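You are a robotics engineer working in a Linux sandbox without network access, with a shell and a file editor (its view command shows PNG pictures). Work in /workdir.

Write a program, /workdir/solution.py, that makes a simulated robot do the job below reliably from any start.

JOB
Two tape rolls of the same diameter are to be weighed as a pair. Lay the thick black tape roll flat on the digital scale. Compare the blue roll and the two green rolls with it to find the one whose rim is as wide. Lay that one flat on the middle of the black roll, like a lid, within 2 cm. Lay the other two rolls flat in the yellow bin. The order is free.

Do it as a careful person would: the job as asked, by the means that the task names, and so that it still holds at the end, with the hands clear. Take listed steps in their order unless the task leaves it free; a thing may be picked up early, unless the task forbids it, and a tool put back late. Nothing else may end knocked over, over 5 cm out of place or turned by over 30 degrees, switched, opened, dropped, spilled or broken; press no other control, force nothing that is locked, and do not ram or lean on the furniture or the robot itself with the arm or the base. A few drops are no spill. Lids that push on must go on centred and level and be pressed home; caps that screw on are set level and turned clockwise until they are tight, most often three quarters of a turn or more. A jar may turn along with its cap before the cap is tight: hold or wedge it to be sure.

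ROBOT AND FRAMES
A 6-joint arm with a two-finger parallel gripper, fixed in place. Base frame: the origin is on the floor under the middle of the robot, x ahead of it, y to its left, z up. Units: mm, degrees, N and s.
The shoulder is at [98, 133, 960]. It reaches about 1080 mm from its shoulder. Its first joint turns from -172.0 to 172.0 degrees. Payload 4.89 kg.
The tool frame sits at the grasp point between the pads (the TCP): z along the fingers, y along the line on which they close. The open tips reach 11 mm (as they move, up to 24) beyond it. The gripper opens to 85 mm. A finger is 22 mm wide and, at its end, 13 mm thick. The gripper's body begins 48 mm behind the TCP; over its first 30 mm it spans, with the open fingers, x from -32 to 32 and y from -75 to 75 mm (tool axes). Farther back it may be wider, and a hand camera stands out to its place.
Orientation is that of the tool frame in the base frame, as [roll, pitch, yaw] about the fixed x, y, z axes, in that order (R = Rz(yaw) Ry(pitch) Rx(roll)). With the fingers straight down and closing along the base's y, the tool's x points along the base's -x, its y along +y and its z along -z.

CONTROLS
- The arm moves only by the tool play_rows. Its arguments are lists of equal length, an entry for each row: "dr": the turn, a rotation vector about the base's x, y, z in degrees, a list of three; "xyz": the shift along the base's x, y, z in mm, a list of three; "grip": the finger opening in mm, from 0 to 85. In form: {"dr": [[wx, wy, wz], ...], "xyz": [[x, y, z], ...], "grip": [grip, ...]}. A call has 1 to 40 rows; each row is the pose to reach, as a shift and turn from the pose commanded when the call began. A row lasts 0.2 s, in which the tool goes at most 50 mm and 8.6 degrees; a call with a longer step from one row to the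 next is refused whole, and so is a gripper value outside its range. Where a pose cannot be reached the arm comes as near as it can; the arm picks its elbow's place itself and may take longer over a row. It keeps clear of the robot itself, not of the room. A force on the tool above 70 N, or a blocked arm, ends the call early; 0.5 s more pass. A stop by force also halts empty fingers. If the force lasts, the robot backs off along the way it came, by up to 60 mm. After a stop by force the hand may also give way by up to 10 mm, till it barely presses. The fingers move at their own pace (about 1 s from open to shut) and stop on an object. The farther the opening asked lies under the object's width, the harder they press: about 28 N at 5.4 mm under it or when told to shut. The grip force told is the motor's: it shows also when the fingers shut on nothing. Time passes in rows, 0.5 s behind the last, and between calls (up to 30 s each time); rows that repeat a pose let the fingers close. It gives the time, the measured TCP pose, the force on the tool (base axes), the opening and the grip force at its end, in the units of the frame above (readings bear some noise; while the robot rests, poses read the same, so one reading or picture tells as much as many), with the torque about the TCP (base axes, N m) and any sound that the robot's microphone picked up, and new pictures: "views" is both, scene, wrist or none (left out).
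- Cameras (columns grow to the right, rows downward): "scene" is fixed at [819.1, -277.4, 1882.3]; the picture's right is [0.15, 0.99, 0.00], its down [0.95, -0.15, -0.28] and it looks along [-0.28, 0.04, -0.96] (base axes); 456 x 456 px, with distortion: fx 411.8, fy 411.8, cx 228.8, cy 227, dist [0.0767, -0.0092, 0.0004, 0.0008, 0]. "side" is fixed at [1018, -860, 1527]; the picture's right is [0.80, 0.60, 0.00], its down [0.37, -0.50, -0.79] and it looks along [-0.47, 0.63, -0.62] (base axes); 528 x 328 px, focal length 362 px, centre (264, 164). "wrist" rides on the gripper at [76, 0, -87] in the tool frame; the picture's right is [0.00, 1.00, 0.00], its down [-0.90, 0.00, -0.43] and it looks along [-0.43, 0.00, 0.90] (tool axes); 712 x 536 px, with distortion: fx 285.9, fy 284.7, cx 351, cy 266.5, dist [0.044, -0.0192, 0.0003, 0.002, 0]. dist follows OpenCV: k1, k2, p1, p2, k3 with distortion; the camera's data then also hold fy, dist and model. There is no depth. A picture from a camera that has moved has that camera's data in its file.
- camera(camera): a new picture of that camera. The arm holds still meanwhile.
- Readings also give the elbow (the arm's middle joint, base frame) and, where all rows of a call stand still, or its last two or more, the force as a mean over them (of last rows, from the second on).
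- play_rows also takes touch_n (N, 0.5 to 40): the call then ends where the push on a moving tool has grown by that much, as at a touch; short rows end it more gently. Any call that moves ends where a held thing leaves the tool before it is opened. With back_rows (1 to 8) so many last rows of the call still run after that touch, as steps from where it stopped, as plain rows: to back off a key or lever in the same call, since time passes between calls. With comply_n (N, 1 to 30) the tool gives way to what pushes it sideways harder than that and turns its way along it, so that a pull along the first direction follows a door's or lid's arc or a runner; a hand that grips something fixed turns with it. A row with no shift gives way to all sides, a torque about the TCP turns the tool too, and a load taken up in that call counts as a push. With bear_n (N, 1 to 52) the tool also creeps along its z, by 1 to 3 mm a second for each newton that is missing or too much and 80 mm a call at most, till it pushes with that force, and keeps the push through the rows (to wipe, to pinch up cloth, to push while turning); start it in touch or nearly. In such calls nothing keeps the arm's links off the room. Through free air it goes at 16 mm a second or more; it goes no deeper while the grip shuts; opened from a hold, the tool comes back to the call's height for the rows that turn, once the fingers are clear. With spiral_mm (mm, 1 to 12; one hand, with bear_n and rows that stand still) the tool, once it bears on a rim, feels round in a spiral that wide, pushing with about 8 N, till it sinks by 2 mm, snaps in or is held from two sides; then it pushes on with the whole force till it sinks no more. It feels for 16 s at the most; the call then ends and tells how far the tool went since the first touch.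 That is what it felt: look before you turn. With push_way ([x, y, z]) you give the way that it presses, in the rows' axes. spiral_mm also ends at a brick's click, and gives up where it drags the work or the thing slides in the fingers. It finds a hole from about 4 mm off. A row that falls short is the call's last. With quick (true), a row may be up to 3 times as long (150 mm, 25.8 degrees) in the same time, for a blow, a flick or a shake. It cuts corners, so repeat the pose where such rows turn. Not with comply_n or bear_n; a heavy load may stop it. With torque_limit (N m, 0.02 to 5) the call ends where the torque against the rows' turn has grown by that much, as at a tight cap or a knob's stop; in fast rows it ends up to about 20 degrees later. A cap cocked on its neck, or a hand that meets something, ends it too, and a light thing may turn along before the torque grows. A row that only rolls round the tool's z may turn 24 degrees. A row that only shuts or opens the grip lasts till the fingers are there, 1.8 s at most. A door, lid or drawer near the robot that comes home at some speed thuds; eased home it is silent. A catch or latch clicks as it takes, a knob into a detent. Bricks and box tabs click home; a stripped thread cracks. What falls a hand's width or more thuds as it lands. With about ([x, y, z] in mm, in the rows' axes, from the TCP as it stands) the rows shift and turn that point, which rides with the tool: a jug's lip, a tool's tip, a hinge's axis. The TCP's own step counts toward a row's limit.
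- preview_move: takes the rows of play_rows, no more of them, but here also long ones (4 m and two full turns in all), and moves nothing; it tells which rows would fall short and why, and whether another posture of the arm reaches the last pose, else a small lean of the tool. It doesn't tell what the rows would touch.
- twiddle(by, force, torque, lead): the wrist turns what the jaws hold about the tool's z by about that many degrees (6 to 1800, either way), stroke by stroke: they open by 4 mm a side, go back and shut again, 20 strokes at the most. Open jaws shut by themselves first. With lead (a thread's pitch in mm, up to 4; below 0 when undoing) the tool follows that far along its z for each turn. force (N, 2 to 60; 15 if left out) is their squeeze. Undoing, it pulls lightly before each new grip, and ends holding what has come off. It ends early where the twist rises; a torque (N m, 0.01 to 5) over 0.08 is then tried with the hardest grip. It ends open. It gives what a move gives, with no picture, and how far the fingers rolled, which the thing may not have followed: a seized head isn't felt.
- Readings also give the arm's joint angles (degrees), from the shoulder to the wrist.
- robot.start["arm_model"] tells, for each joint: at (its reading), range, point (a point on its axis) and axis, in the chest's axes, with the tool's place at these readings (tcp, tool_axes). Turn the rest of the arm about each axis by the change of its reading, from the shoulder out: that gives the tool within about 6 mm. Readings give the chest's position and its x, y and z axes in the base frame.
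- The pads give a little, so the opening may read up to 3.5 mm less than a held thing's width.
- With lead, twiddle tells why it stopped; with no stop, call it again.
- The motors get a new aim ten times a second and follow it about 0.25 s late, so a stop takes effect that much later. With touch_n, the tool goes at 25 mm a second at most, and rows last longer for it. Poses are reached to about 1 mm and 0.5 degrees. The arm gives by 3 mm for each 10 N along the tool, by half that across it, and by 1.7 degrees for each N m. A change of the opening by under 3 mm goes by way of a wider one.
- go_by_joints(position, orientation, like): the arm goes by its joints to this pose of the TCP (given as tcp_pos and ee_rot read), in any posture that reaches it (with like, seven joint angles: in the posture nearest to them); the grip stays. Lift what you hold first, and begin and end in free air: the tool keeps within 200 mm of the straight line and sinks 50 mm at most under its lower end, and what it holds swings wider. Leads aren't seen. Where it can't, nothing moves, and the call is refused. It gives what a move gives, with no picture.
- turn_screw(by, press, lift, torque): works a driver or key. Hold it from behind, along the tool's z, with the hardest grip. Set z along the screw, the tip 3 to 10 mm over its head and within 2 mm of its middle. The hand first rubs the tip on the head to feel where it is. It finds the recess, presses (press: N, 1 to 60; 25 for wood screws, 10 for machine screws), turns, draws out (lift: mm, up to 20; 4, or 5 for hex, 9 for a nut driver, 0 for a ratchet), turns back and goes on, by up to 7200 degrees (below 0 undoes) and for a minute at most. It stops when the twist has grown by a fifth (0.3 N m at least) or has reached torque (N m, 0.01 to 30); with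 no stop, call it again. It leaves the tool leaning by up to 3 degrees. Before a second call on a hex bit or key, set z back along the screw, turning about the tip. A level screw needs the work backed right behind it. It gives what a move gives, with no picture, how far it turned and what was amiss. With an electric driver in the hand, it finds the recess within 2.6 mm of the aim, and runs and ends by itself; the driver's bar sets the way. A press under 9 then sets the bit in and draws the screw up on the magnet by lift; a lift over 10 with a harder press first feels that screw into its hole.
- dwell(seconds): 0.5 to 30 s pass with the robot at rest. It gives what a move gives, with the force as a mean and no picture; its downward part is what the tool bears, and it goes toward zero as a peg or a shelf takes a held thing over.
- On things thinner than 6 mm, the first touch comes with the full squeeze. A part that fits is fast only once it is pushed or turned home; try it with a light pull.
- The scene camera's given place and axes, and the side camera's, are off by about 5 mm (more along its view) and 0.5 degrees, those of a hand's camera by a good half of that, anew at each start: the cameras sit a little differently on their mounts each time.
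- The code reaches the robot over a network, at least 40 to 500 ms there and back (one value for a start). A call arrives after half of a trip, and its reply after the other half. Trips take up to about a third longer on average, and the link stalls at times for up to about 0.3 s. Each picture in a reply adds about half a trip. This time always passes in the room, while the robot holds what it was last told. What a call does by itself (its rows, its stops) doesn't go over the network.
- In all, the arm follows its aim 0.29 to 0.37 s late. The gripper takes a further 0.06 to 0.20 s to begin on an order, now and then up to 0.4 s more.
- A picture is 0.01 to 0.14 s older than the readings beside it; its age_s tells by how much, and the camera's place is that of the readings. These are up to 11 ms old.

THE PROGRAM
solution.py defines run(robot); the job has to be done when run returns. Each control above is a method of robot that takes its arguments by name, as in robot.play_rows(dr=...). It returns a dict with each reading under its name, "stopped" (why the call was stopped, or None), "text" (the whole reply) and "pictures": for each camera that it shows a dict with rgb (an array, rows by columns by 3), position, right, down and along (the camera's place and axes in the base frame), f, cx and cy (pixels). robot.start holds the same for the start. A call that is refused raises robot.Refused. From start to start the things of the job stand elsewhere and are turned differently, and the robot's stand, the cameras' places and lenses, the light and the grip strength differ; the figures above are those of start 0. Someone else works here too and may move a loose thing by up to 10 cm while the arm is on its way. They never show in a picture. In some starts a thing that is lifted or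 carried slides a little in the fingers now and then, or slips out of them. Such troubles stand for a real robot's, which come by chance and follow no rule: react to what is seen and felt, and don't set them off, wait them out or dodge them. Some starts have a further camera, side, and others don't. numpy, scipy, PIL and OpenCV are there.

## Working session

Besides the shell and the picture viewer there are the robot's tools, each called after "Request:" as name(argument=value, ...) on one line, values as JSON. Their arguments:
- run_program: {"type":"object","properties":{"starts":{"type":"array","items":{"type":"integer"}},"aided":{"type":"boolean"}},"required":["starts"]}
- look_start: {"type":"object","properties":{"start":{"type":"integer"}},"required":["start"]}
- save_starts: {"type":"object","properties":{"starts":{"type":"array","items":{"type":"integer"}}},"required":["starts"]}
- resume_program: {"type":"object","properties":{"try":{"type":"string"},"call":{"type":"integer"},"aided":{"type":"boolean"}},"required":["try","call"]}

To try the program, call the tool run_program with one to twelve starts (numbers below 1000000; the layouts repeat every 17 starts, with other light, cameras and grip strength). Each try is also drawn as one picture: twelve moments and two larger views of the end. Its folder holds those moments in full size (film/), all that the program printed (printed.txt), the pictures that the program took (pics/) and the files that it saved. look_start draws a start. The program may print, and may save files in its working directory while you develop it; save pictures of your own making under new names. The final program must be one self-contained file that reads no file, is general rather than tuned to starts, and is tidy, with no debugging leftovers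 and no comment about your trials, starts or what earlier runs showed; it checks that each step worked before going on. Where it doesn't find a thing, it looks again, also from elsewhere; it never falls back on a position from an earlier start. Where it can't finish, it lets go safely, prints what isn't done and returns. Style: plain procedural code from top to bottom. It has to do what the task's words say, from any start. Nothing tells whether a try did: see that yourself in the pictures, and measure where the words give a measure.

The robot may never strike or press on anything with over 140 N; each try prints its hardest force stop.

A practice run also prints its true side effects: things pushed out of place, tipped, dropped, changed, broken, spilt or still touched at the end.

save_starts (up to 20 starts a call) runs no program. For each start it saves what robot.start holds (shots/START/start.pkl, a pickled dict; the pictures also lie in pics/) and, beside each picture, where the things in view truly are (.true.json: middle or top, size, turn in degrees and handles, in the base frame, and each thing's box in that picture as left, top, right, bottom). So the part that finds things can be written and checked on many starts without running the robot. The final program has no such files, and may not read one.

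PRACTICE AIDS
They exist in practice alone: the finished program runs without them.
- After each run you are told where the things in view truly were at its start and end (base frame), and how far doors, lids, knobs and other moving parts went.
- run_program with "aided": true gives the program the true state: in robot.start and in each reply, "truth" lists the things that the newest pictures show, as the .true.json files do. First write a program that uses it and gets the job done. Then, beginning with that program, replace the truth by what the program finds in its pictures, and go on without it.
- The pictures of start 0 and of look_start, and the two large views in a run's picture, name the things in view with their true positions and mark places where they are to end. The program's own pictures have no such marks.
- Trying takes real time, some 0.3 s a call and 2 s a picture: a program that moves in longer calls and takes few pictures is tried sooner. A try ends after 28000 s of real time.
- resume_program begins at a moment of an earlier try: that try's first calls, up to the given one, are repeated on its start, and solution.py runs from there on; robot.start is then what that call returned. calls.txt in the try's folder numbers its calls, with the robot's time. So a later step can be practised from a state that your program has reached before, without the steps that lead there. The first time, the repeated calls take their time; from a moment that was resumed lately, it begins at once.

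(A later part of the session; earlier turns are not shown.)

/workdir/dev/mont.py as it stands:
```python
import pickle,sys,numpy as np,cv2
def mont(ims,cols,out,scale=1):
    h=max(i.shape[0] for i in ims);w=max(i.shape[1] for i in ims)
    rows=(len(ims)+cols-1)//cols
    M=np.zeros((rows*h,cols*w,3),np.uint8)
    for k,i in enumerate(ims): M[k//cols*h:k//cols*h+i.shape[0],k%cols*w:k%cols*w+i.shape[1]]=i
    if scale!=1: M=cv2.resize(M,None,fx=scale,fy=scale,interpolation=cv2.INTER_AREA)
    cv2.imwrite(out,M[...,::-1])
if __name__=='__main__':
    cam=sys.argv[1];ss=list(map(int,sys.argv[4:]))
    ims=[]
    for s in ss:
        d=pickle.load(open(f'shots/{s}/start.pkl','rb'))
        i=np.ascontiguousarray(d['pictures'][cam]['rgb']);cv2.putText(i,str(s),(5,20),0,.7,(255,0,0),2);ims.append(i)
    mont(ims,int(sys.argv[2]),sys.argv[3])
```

View /workdir/dev/m1.png

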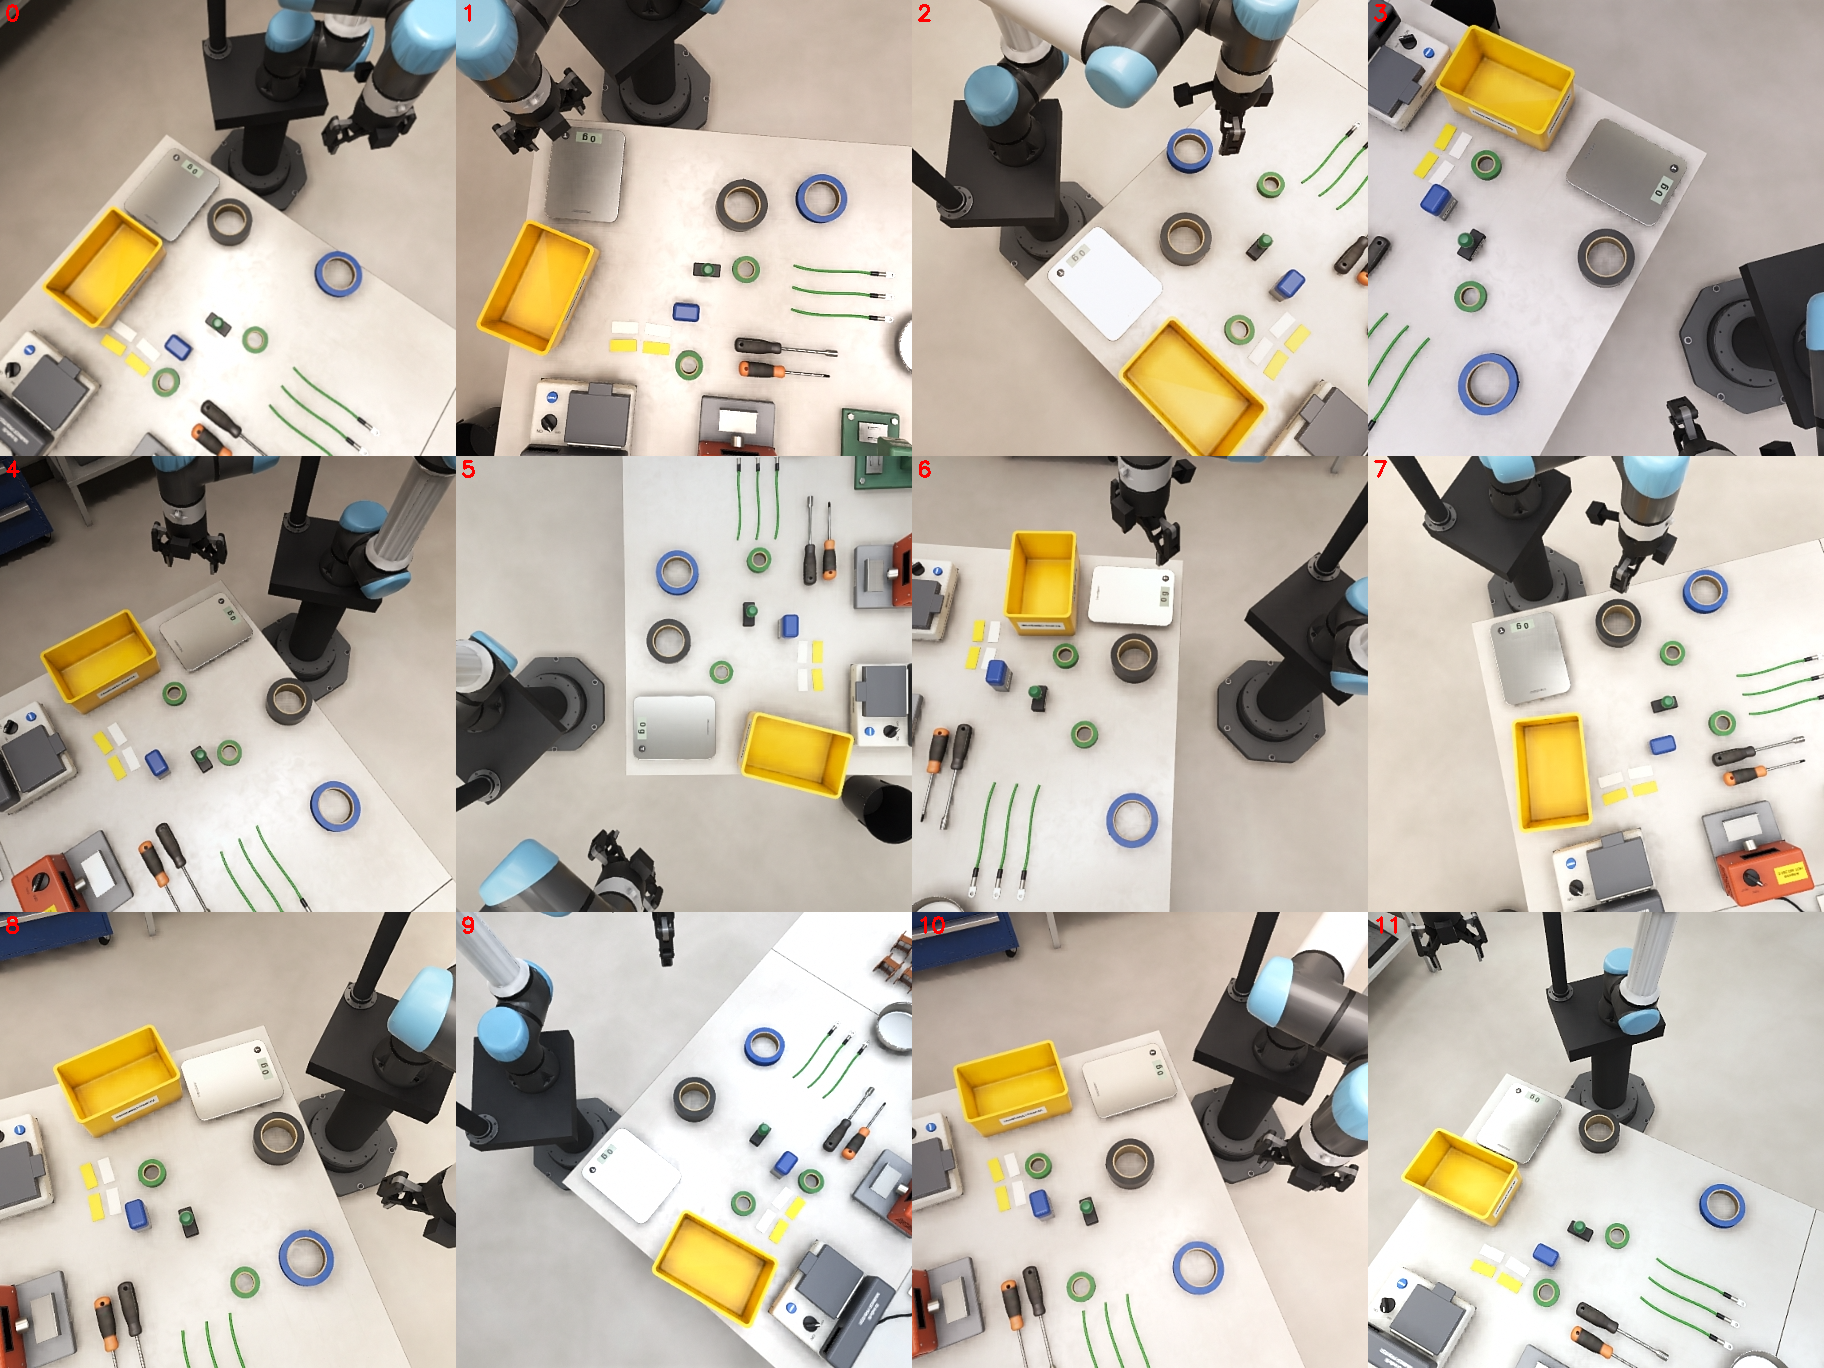

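View /workdir/dev/m2.png

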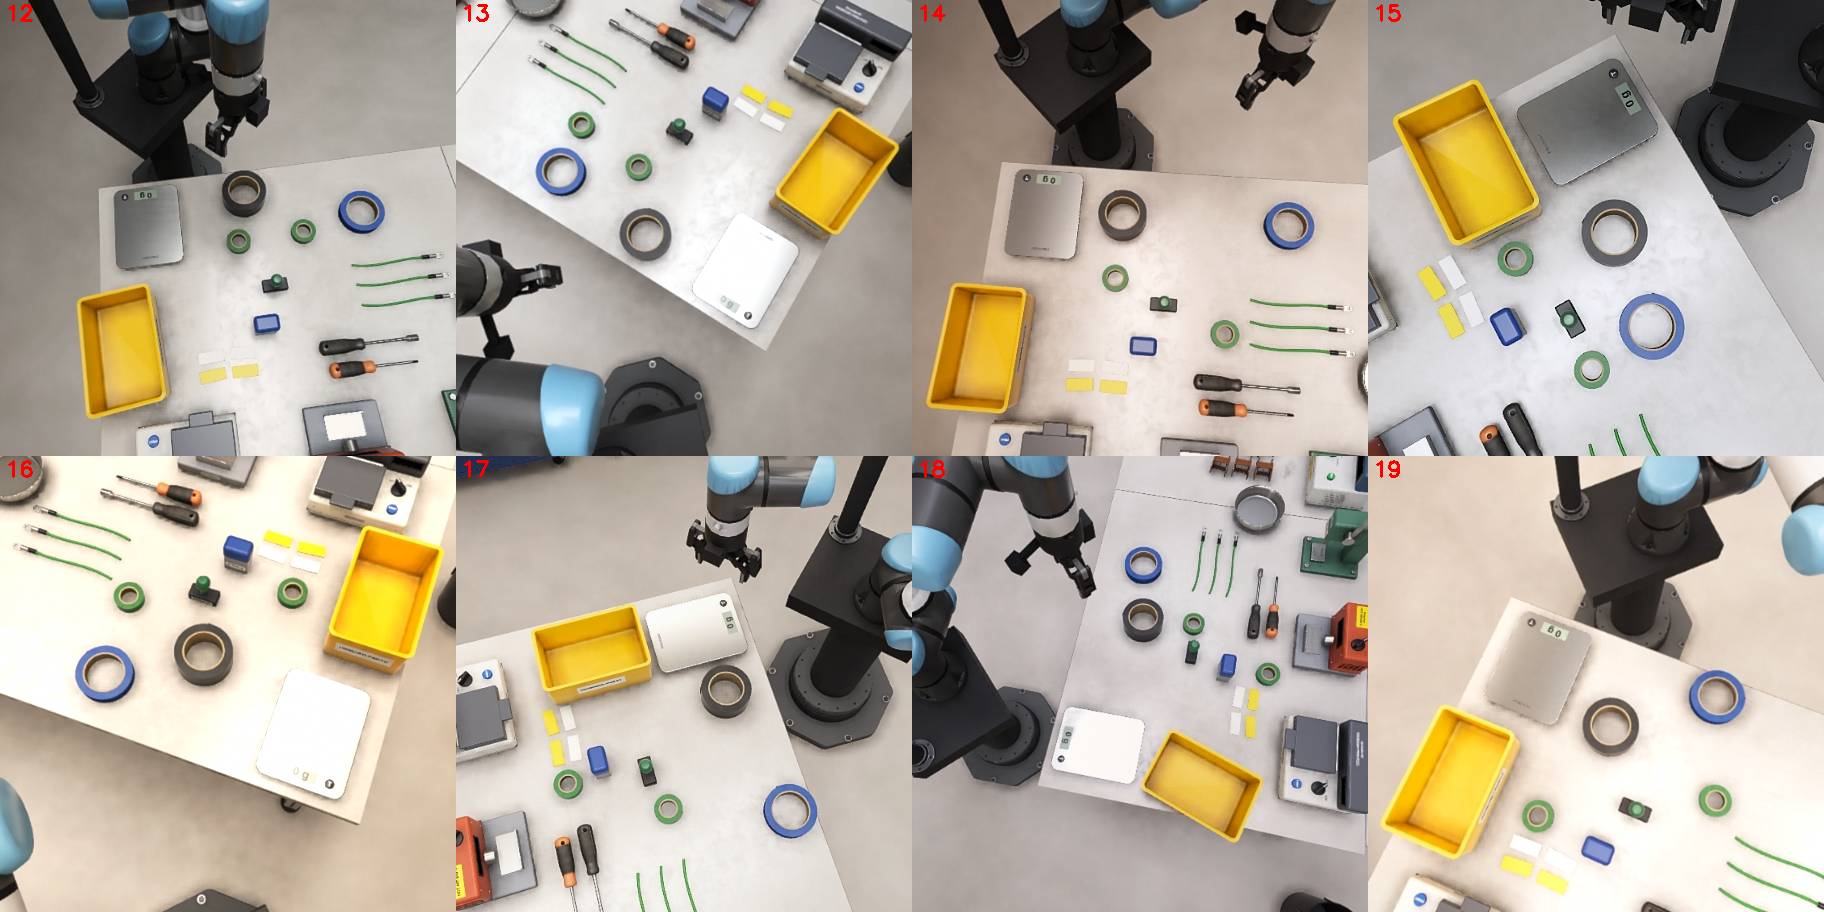

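View /workdir/dev/m3.png

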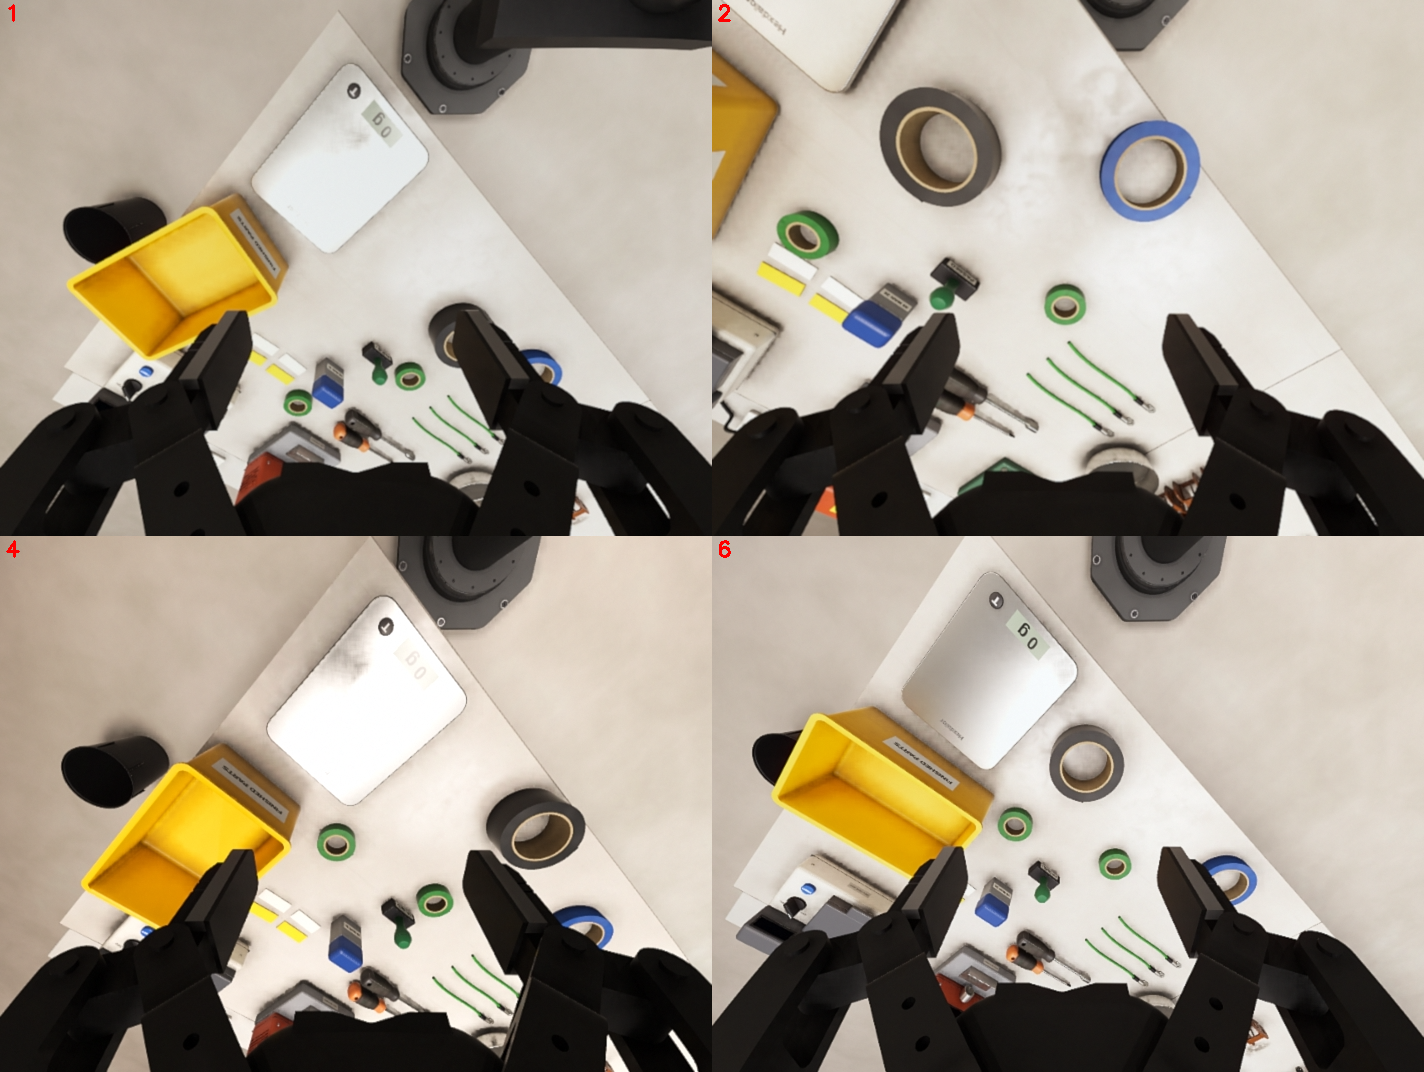

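```bash
cd /workdir && cat > dev/base.py <<'E'
import numpy as np, cv2, pickle
from scipy.spatial.transform import Rotation as Rot
def pose(r): return np.array(r['tcp_pos'],float), Rot.from_euler('xyz',r['ee_rot'],degrees=True)
def move(robot,r,p,R,grip,step=40,**kw):
    while True:
        p0,R0=pose(r)
        d=np.array(p,float)-p0; w=(R*R0.inv()).as_rotvec(degrees=True)
        n=max(1,int(np.ceil(max(np.linalg.norm(d)/step,np.linalg.norm(w)/7.5))))
        m=min(n,38)
        t=[(k+1)/n for k in range(m)]+[m/n]*2
        r=robot.play_rows(dr=[list(w*a) for a in t],xyz=[list(d*a) for a in t],grip=[grip]*len(t),**kw)
        if m==n or r['stopped']: return r
def axes(x,z):
    x=np.array(x,float);z=np.array(z,float)
    return Rot.from_matrix(np.c_[x,np.cross(z,x),z])
E
cat dev/base.py > solution.py; cat >> solution.py <<'E'
def run(robot):
    r=robot.start
    out=[]
    r=move(robot,r,[600,-200,1350],axes([-1,0,0],[0,0,-1]),85)
    r=move(robot,r,[800,-260,1480],axes([0,0,-1],[1,0,0]),85)
    print(r['text'])
    for x in ([0,0,-1],[0,1,0]):
        for g in (85,62,20):
            r=move(robot,r,[800,-260,1480],axes(x,[1,0,0]),g)
            r=robot.dwell(seconds=1)
            c=robot.camera(camera='scene'); 
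            w=robot.camera(camera='wrist')
            out.append((c,w))
            print(c['text'])
    pickle.dump(out,open('geo.pkl','wb'))
    print(robot.preview_move(dr=[[0,0,0]],xyz=[[600,0,0]],grip=[20]))
E
```

```text
(no output)
```

Request:
run_program(starts=[0], aided=true)

```text
start 0: the program ran to its end; ended at 36 s after 27 calls; force stops 0; side effects: none; picture: runs/002_start0/film.png
truly, at the start (base frame, mm): duct tape middle [508.0, -224.0, 874.0], turned 28.0 degrees; digital scale pan top [416.0, -373.0, 868.0], turned -135.0 degrees; masking tape middle [680.0, 24.0, 862.0], turned -33.0 degrees; insulating tape middle [805.0, -208.0, 859.0], turned -162.0 degrees; done bin top [591.0, -527.0, 854.0], turned 45.0 degrees; insulating tape middle [865.0, -427.0, 859.0], turned -127.0 degrees
truly, at the end (base frame, mm): duct tape middle [508.0, -224.0, 874.0], turned 28.0 degrees; digital scale pan top [416.0, -373.0, 868.0], turned -135.0 degrees; masking tape middle [680.0, 24.0, 862.0], turned -33.0 degrees; insulating tape middle [805.0, -208.0, 859.0], turned -162.0 degrees; done bin top [591.0, -527.0, 854.0], turned 45.0 degrees; insulating tape middle [865.0, -427.0, 859.0], turned -127.0 degrees
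clock: 6.9
tcp_pos: [801.3, -260.7, 1479.8]
ee_rot: [136.4, 89.7, 136.4]
wrist_force: [0.4, -0.8, -0.6]
mean force: [-0.08, 0.74, 1.14]
moment: [0.0, 0.0, 0.01]
grip_width: 85.1
grasp_force: 0.0
joint angles: [-41.3, 21.5, 0.0, 64.9, 176.1, 48.6, 0.0]
elbow: [178.1, -95.5, 1354.7]
joints allow a turn about the tool's z of: [170.0, -170.0]
chest position: [0.2, -0.1, 960.1]
chest axes: [[1.0, 0.0, 0.0], [0.0, 1.0, 0.0], [0.0, 0.0, 1.0]]
taken
taken
taken
taken
taken
taken
{'stopped': None, 'text': 'would fall short: row 1 (row 1: joint 3 at its end (1 is at the shoulder); short by 433.0 mm and 0.0 degrees; no clear posture reaches the last pose from here)', 'would fall short': 'row 1 (row 1: joint 3 at its end (1 is at the shoulder); short by 433.0 mm and 0.0 degrees; no clear posture reaches the last pose from here)', 'truth': [{'name': 'duct tape', 'centre': [508.0, -224.0, 874.0], 'size': [115.0, 115.0, 48.0], 'yaw': 28.0, 'tilt': 0, 'foot_top_z': [850.0, 898.0]}, {'name': 'digital scale pan', 'top': [416.0, -373.0, 868.0], 'size': [146.0, 140.0], 'yaw': -135.0}, {'name': 'masking tape', 'centre': [680.0, 24.0, 862.0], 'size': [112.0, 112.0, 25.0], 'yaw': -33.0, 'tilt': 0, 'foot_top_z': [850.0, 875.0]}, {'name': 'insulating tape', 'centre': [805.0, -208.0, 859.0], 'size': [62.0, 62.0, 19.0], 'yaw': -162.0, 'tilt': 0, 'foot_top_z': [850.0, 869.0]}, {'name': 'done bin', 'top': [591.0, -527.0, 854.0], 'size': [142.0, 227.0], 'yaw': 45.0}, {'name': 'insulating tape', 'centre': [865.0, -427.0, 859.0], 'size': [62.0, 62.0, 19.0], 'yaw': -127.0, 'tilt': 0, 'foot_top_z': [850.0, 869.0]}], 'pictures': {}}
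```

```bash
cd /workdir && ls -R runs/002_start0 | head -70; cat runs/002_start0/calls.txt | cut -c1-200 | head -8; python3 -c "
import pickle,cv2,numpy as np,sys
sys.path.insert(0,'dev')
from mont import mont
import glob
f=glob.glob('runs/002_start0/**/geo.pkl',recursive=True)[0]
o=pickle.load(open(f,'rb'))
print(o[0][0].keys())
mont([c['pictures']['scene']['rgb'] for c,w in o],3,'dev/m1.png')
"
```

```text
runs/002_start0:
calls.txt
film
film.png
geo.pkl
pics
printed.txt
solution.py

runs/002_start0/film:
00_0s.png
01_7s.png
02_11s.png
03_11s.png
04_15s.png
05_19s.png
06_26s.png
07_26s.png
08_30s.png
09_30s.png
10_35s.png
11_36s.png

runs/002_start0/pics:
000_scene.json
000_scene.png
000_side.json
000_side.png
000_wrist.json
000_wrist.png
006_scene.json
006_scene.png
007_wrist.json
007_wrist.png
010_scene.json
010_scene.png
011_wrist.json
011_wrist.png
014_scene.json
014_scene.png
015_wrist.json
015_wrist.png
019_scene.json
019_scene.png
020_wrist.json
020_wrist.png
023_scene.json
023_scene.png
024_wrist.json
024_wrist.png
027_scene.json
027_scene.png
028_wrist.json
028_wrist.png
1 2.9 s play_rows
2 6.9 s play_rows
3 8.5 s play_rows
4 10.3 s dwell
5 10.6 s camera
6 11.1 s camera
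7 12.9 s play_rows
8 14.7 s dwell
dict_keys(['stopped', 'text', 'taken', 'truth', 'pictures'])
```

View /workdir/dev/m1.png

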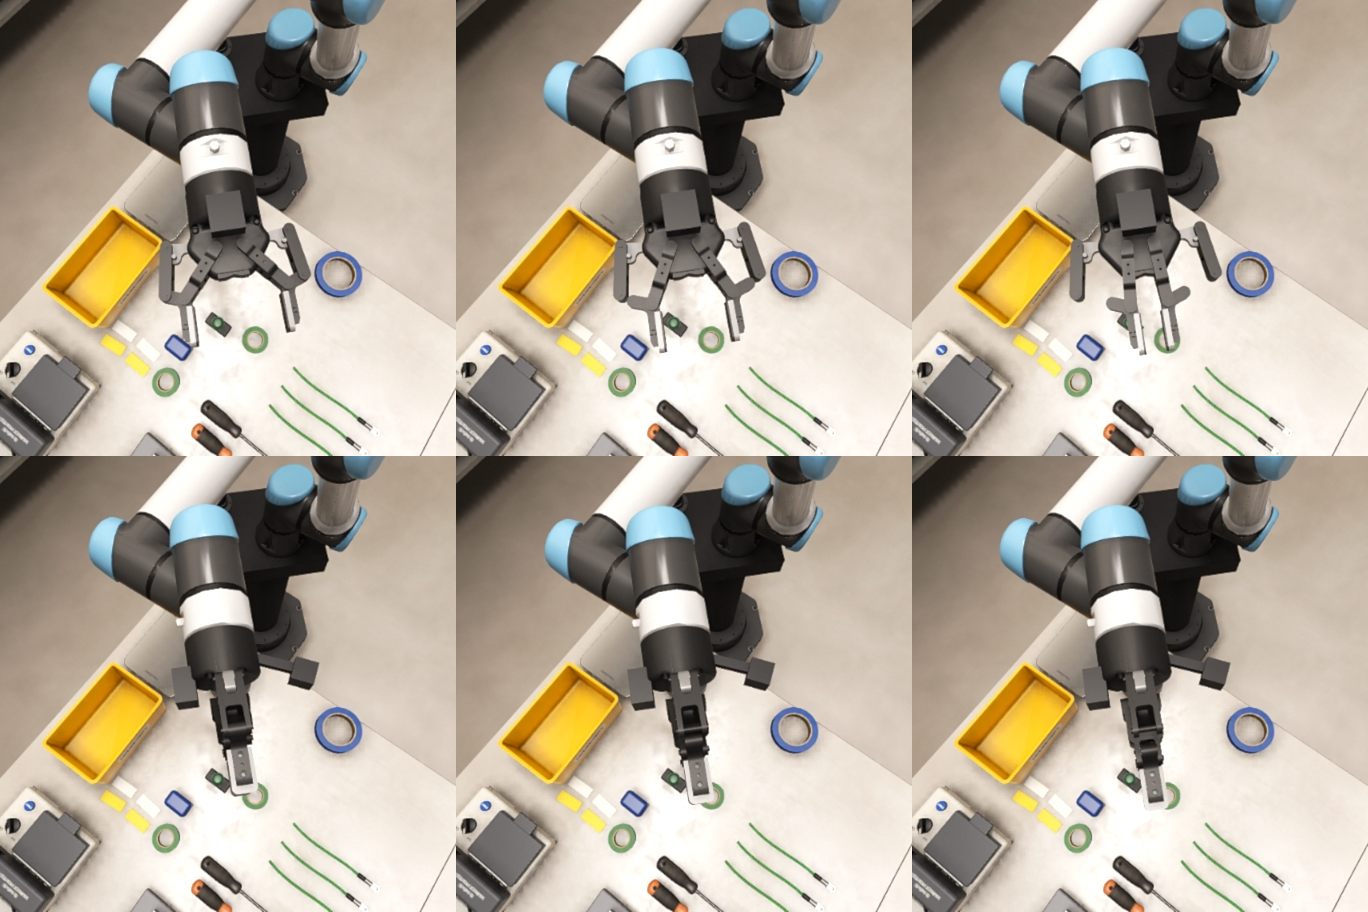

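```bash
cd /workdir && cat > dev/g.py <<'E'
import pickle,cv2,numpy as np,sys
sys.path.insert(0,'dev')
from mont import mont
o=pickle.load(open('runs/002_start0/geo.pkl','rb'))
def project(c,P):
    d=P-c['position']; z=d@c['along']; x=d@c['right']/z; y=d@c['down']/z
    k1,k2,p1,p2,k3=c.get('dist',[0]*5); r=x*x+y*y; s=1+r*(k1+r*(k2+r*k3))
    return np.stack([c['cx']+c['f']*(x*s+2*p1*x*y+p2*(r+2*x*x)),c['cy']+c.get('fy',c['f'])*(y*s+p1*(r+2*y*y)+2*p2*x*y)],-1)
ims=[]
for i in (0,1,3,4):
    c=o[i][0]['pictures']['scene']
    a,z=np.meshgrid(np.arange(-110,110,1/3),np.arange(-180,40,1/3))
    P=np.stack([800.5+z,-260.3+a,1480+0*a],-1)
    uv=project(c,P).astype(np.float32)
    im=cv2.remap(c['rgb'],uv[...,0],uv[...,1],cv2.INTER_CUBIC)
    im=(255*(im/255.)**.6).astype(np.uint8)
    for k in range(-100,101,20):
        cv2.line(im,((k+110)*3,0),((k+110)*3,660),(255,0,0),1);cv2.putText(im,str(k),((k+110)*3,12),0,.4,(0,0,255))
    for k in range(-160,40,20):
        cv2.line(im,(0,(k+180)*3),(660,(k+180)*3),(255,0,0),1);cv2.putText(im,str(k),(0,(k+180)*3),0,.4,(0,0,255))
    ims.append(im)
mont(ims,2,'dev/m1.png')
E
python3 dev/g.py
```

```text
(no output)
```

View /workdir/dev/m1.png

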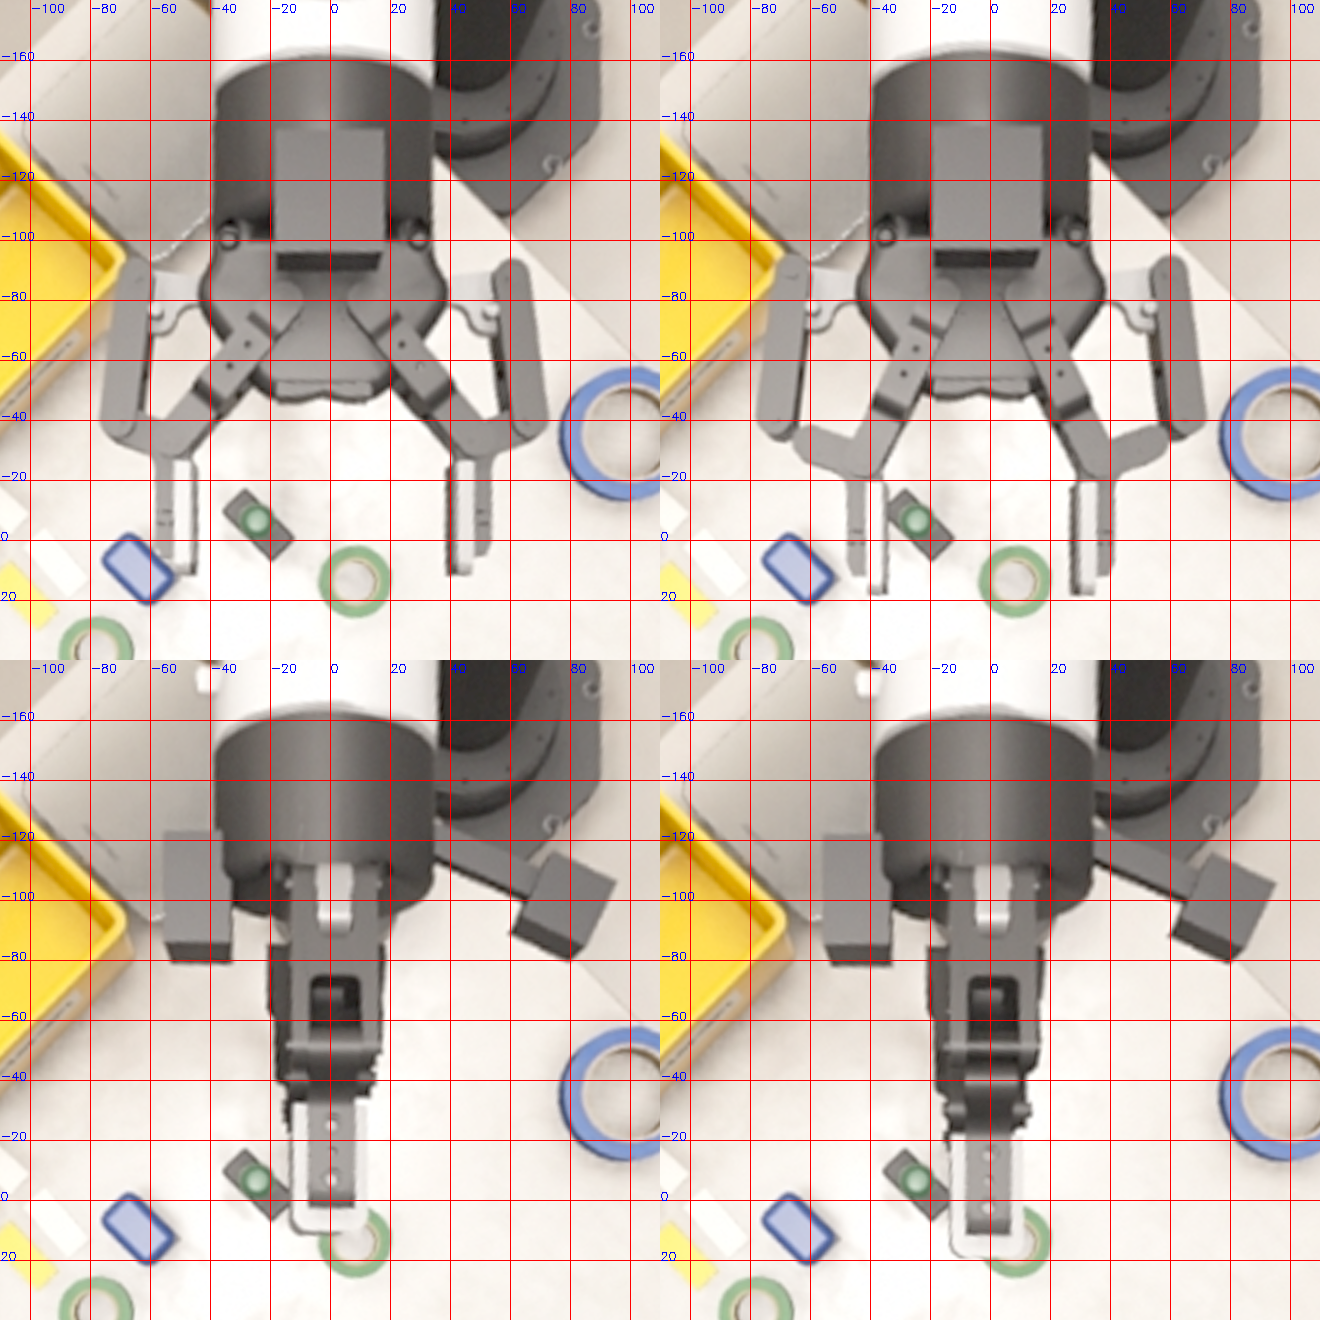

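```bash
cd /workdir && cat > dev/base.py <<'E'
import numpy as np, cv2, pickle
from scipy.spatial.transform import Rotation as Rot
def pose(r): return np.array(r['tcp_pos'],float), Rot.from_euler('xyz',r['ee_rot'],degrees=True)
def axes(yaw,lean):
    a,b=np.radians([yaw,lean])
    x=np.array([np.cos(b)*np.cos(a),np.cos(b)*np.sin(a),np.sin(b)]);z=np.array([np.sin(b)*np.cos(a),np.sin(b)*np.sin(a),-np.cos(b)])
    return Rot.from_matrix(np.c_[x,np.cross(z,x),z])
S={'yaw':180.,'lean':0.}
def move(robot,r,p,yaw,lean,grip,step=45,**kw):
    p0,_=pose(r); p=np.array(p,float)
    n=max(1,int(np.ceil(max(np.linalg.norm(p-p0)/step,np.hypot(yaw-S['yaw'],lean-S['lean'])/7.5))))
    T=[(p0+(p-p0)*t,axes(S['yaw']+(yaw-S['yaw'])*t,S['lean']+(lean-S['lean'])*t)) for t in np.arange(1,n+1)/n]
    T+=[T[-1]]*2
    while T:
        c,T=T[:22],T[22:]
        a,R=pose(r)
        r=robot.play_rows(dr=[list((Q*R.inv()).as_rotvec(degrees=True)) for q,Q in c],xyz=[list(q-a) for q,Q in c],grip=[grip]*len(c),**({} if T else kw))
    S.update(yaw=yaw,lean=lean)
    return r
E
cat dev/base.py > solution.py; cat >> solution.py <<'E'
def run(robot):
    r=robot.start
    out=[r]
    for p,yaw,lean in [([620,-200,1150],180,0),([720,-150,1100],150,10),([600,-400,1120],135,10),([420,-480,1080],130,10),([550,-520,1080],50,15),([650,-300,1120],50,20),([640,-200,1120],0,20),([600,-250,1120],240,20),([520,-400,1080],225,-10),([700,-350,1060],150,20)]:
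        r=move(robot,r,p,yaw,lean,85,views='wrist')
        print(r['tcp_pos'],r['ee_rot'],r['joint angles'],r['stopped'])
        out.append(r)
    print(r['text'])
    pickle.dump(out,open('views.pkl','wb'))
E
```

```text
(no output)
```

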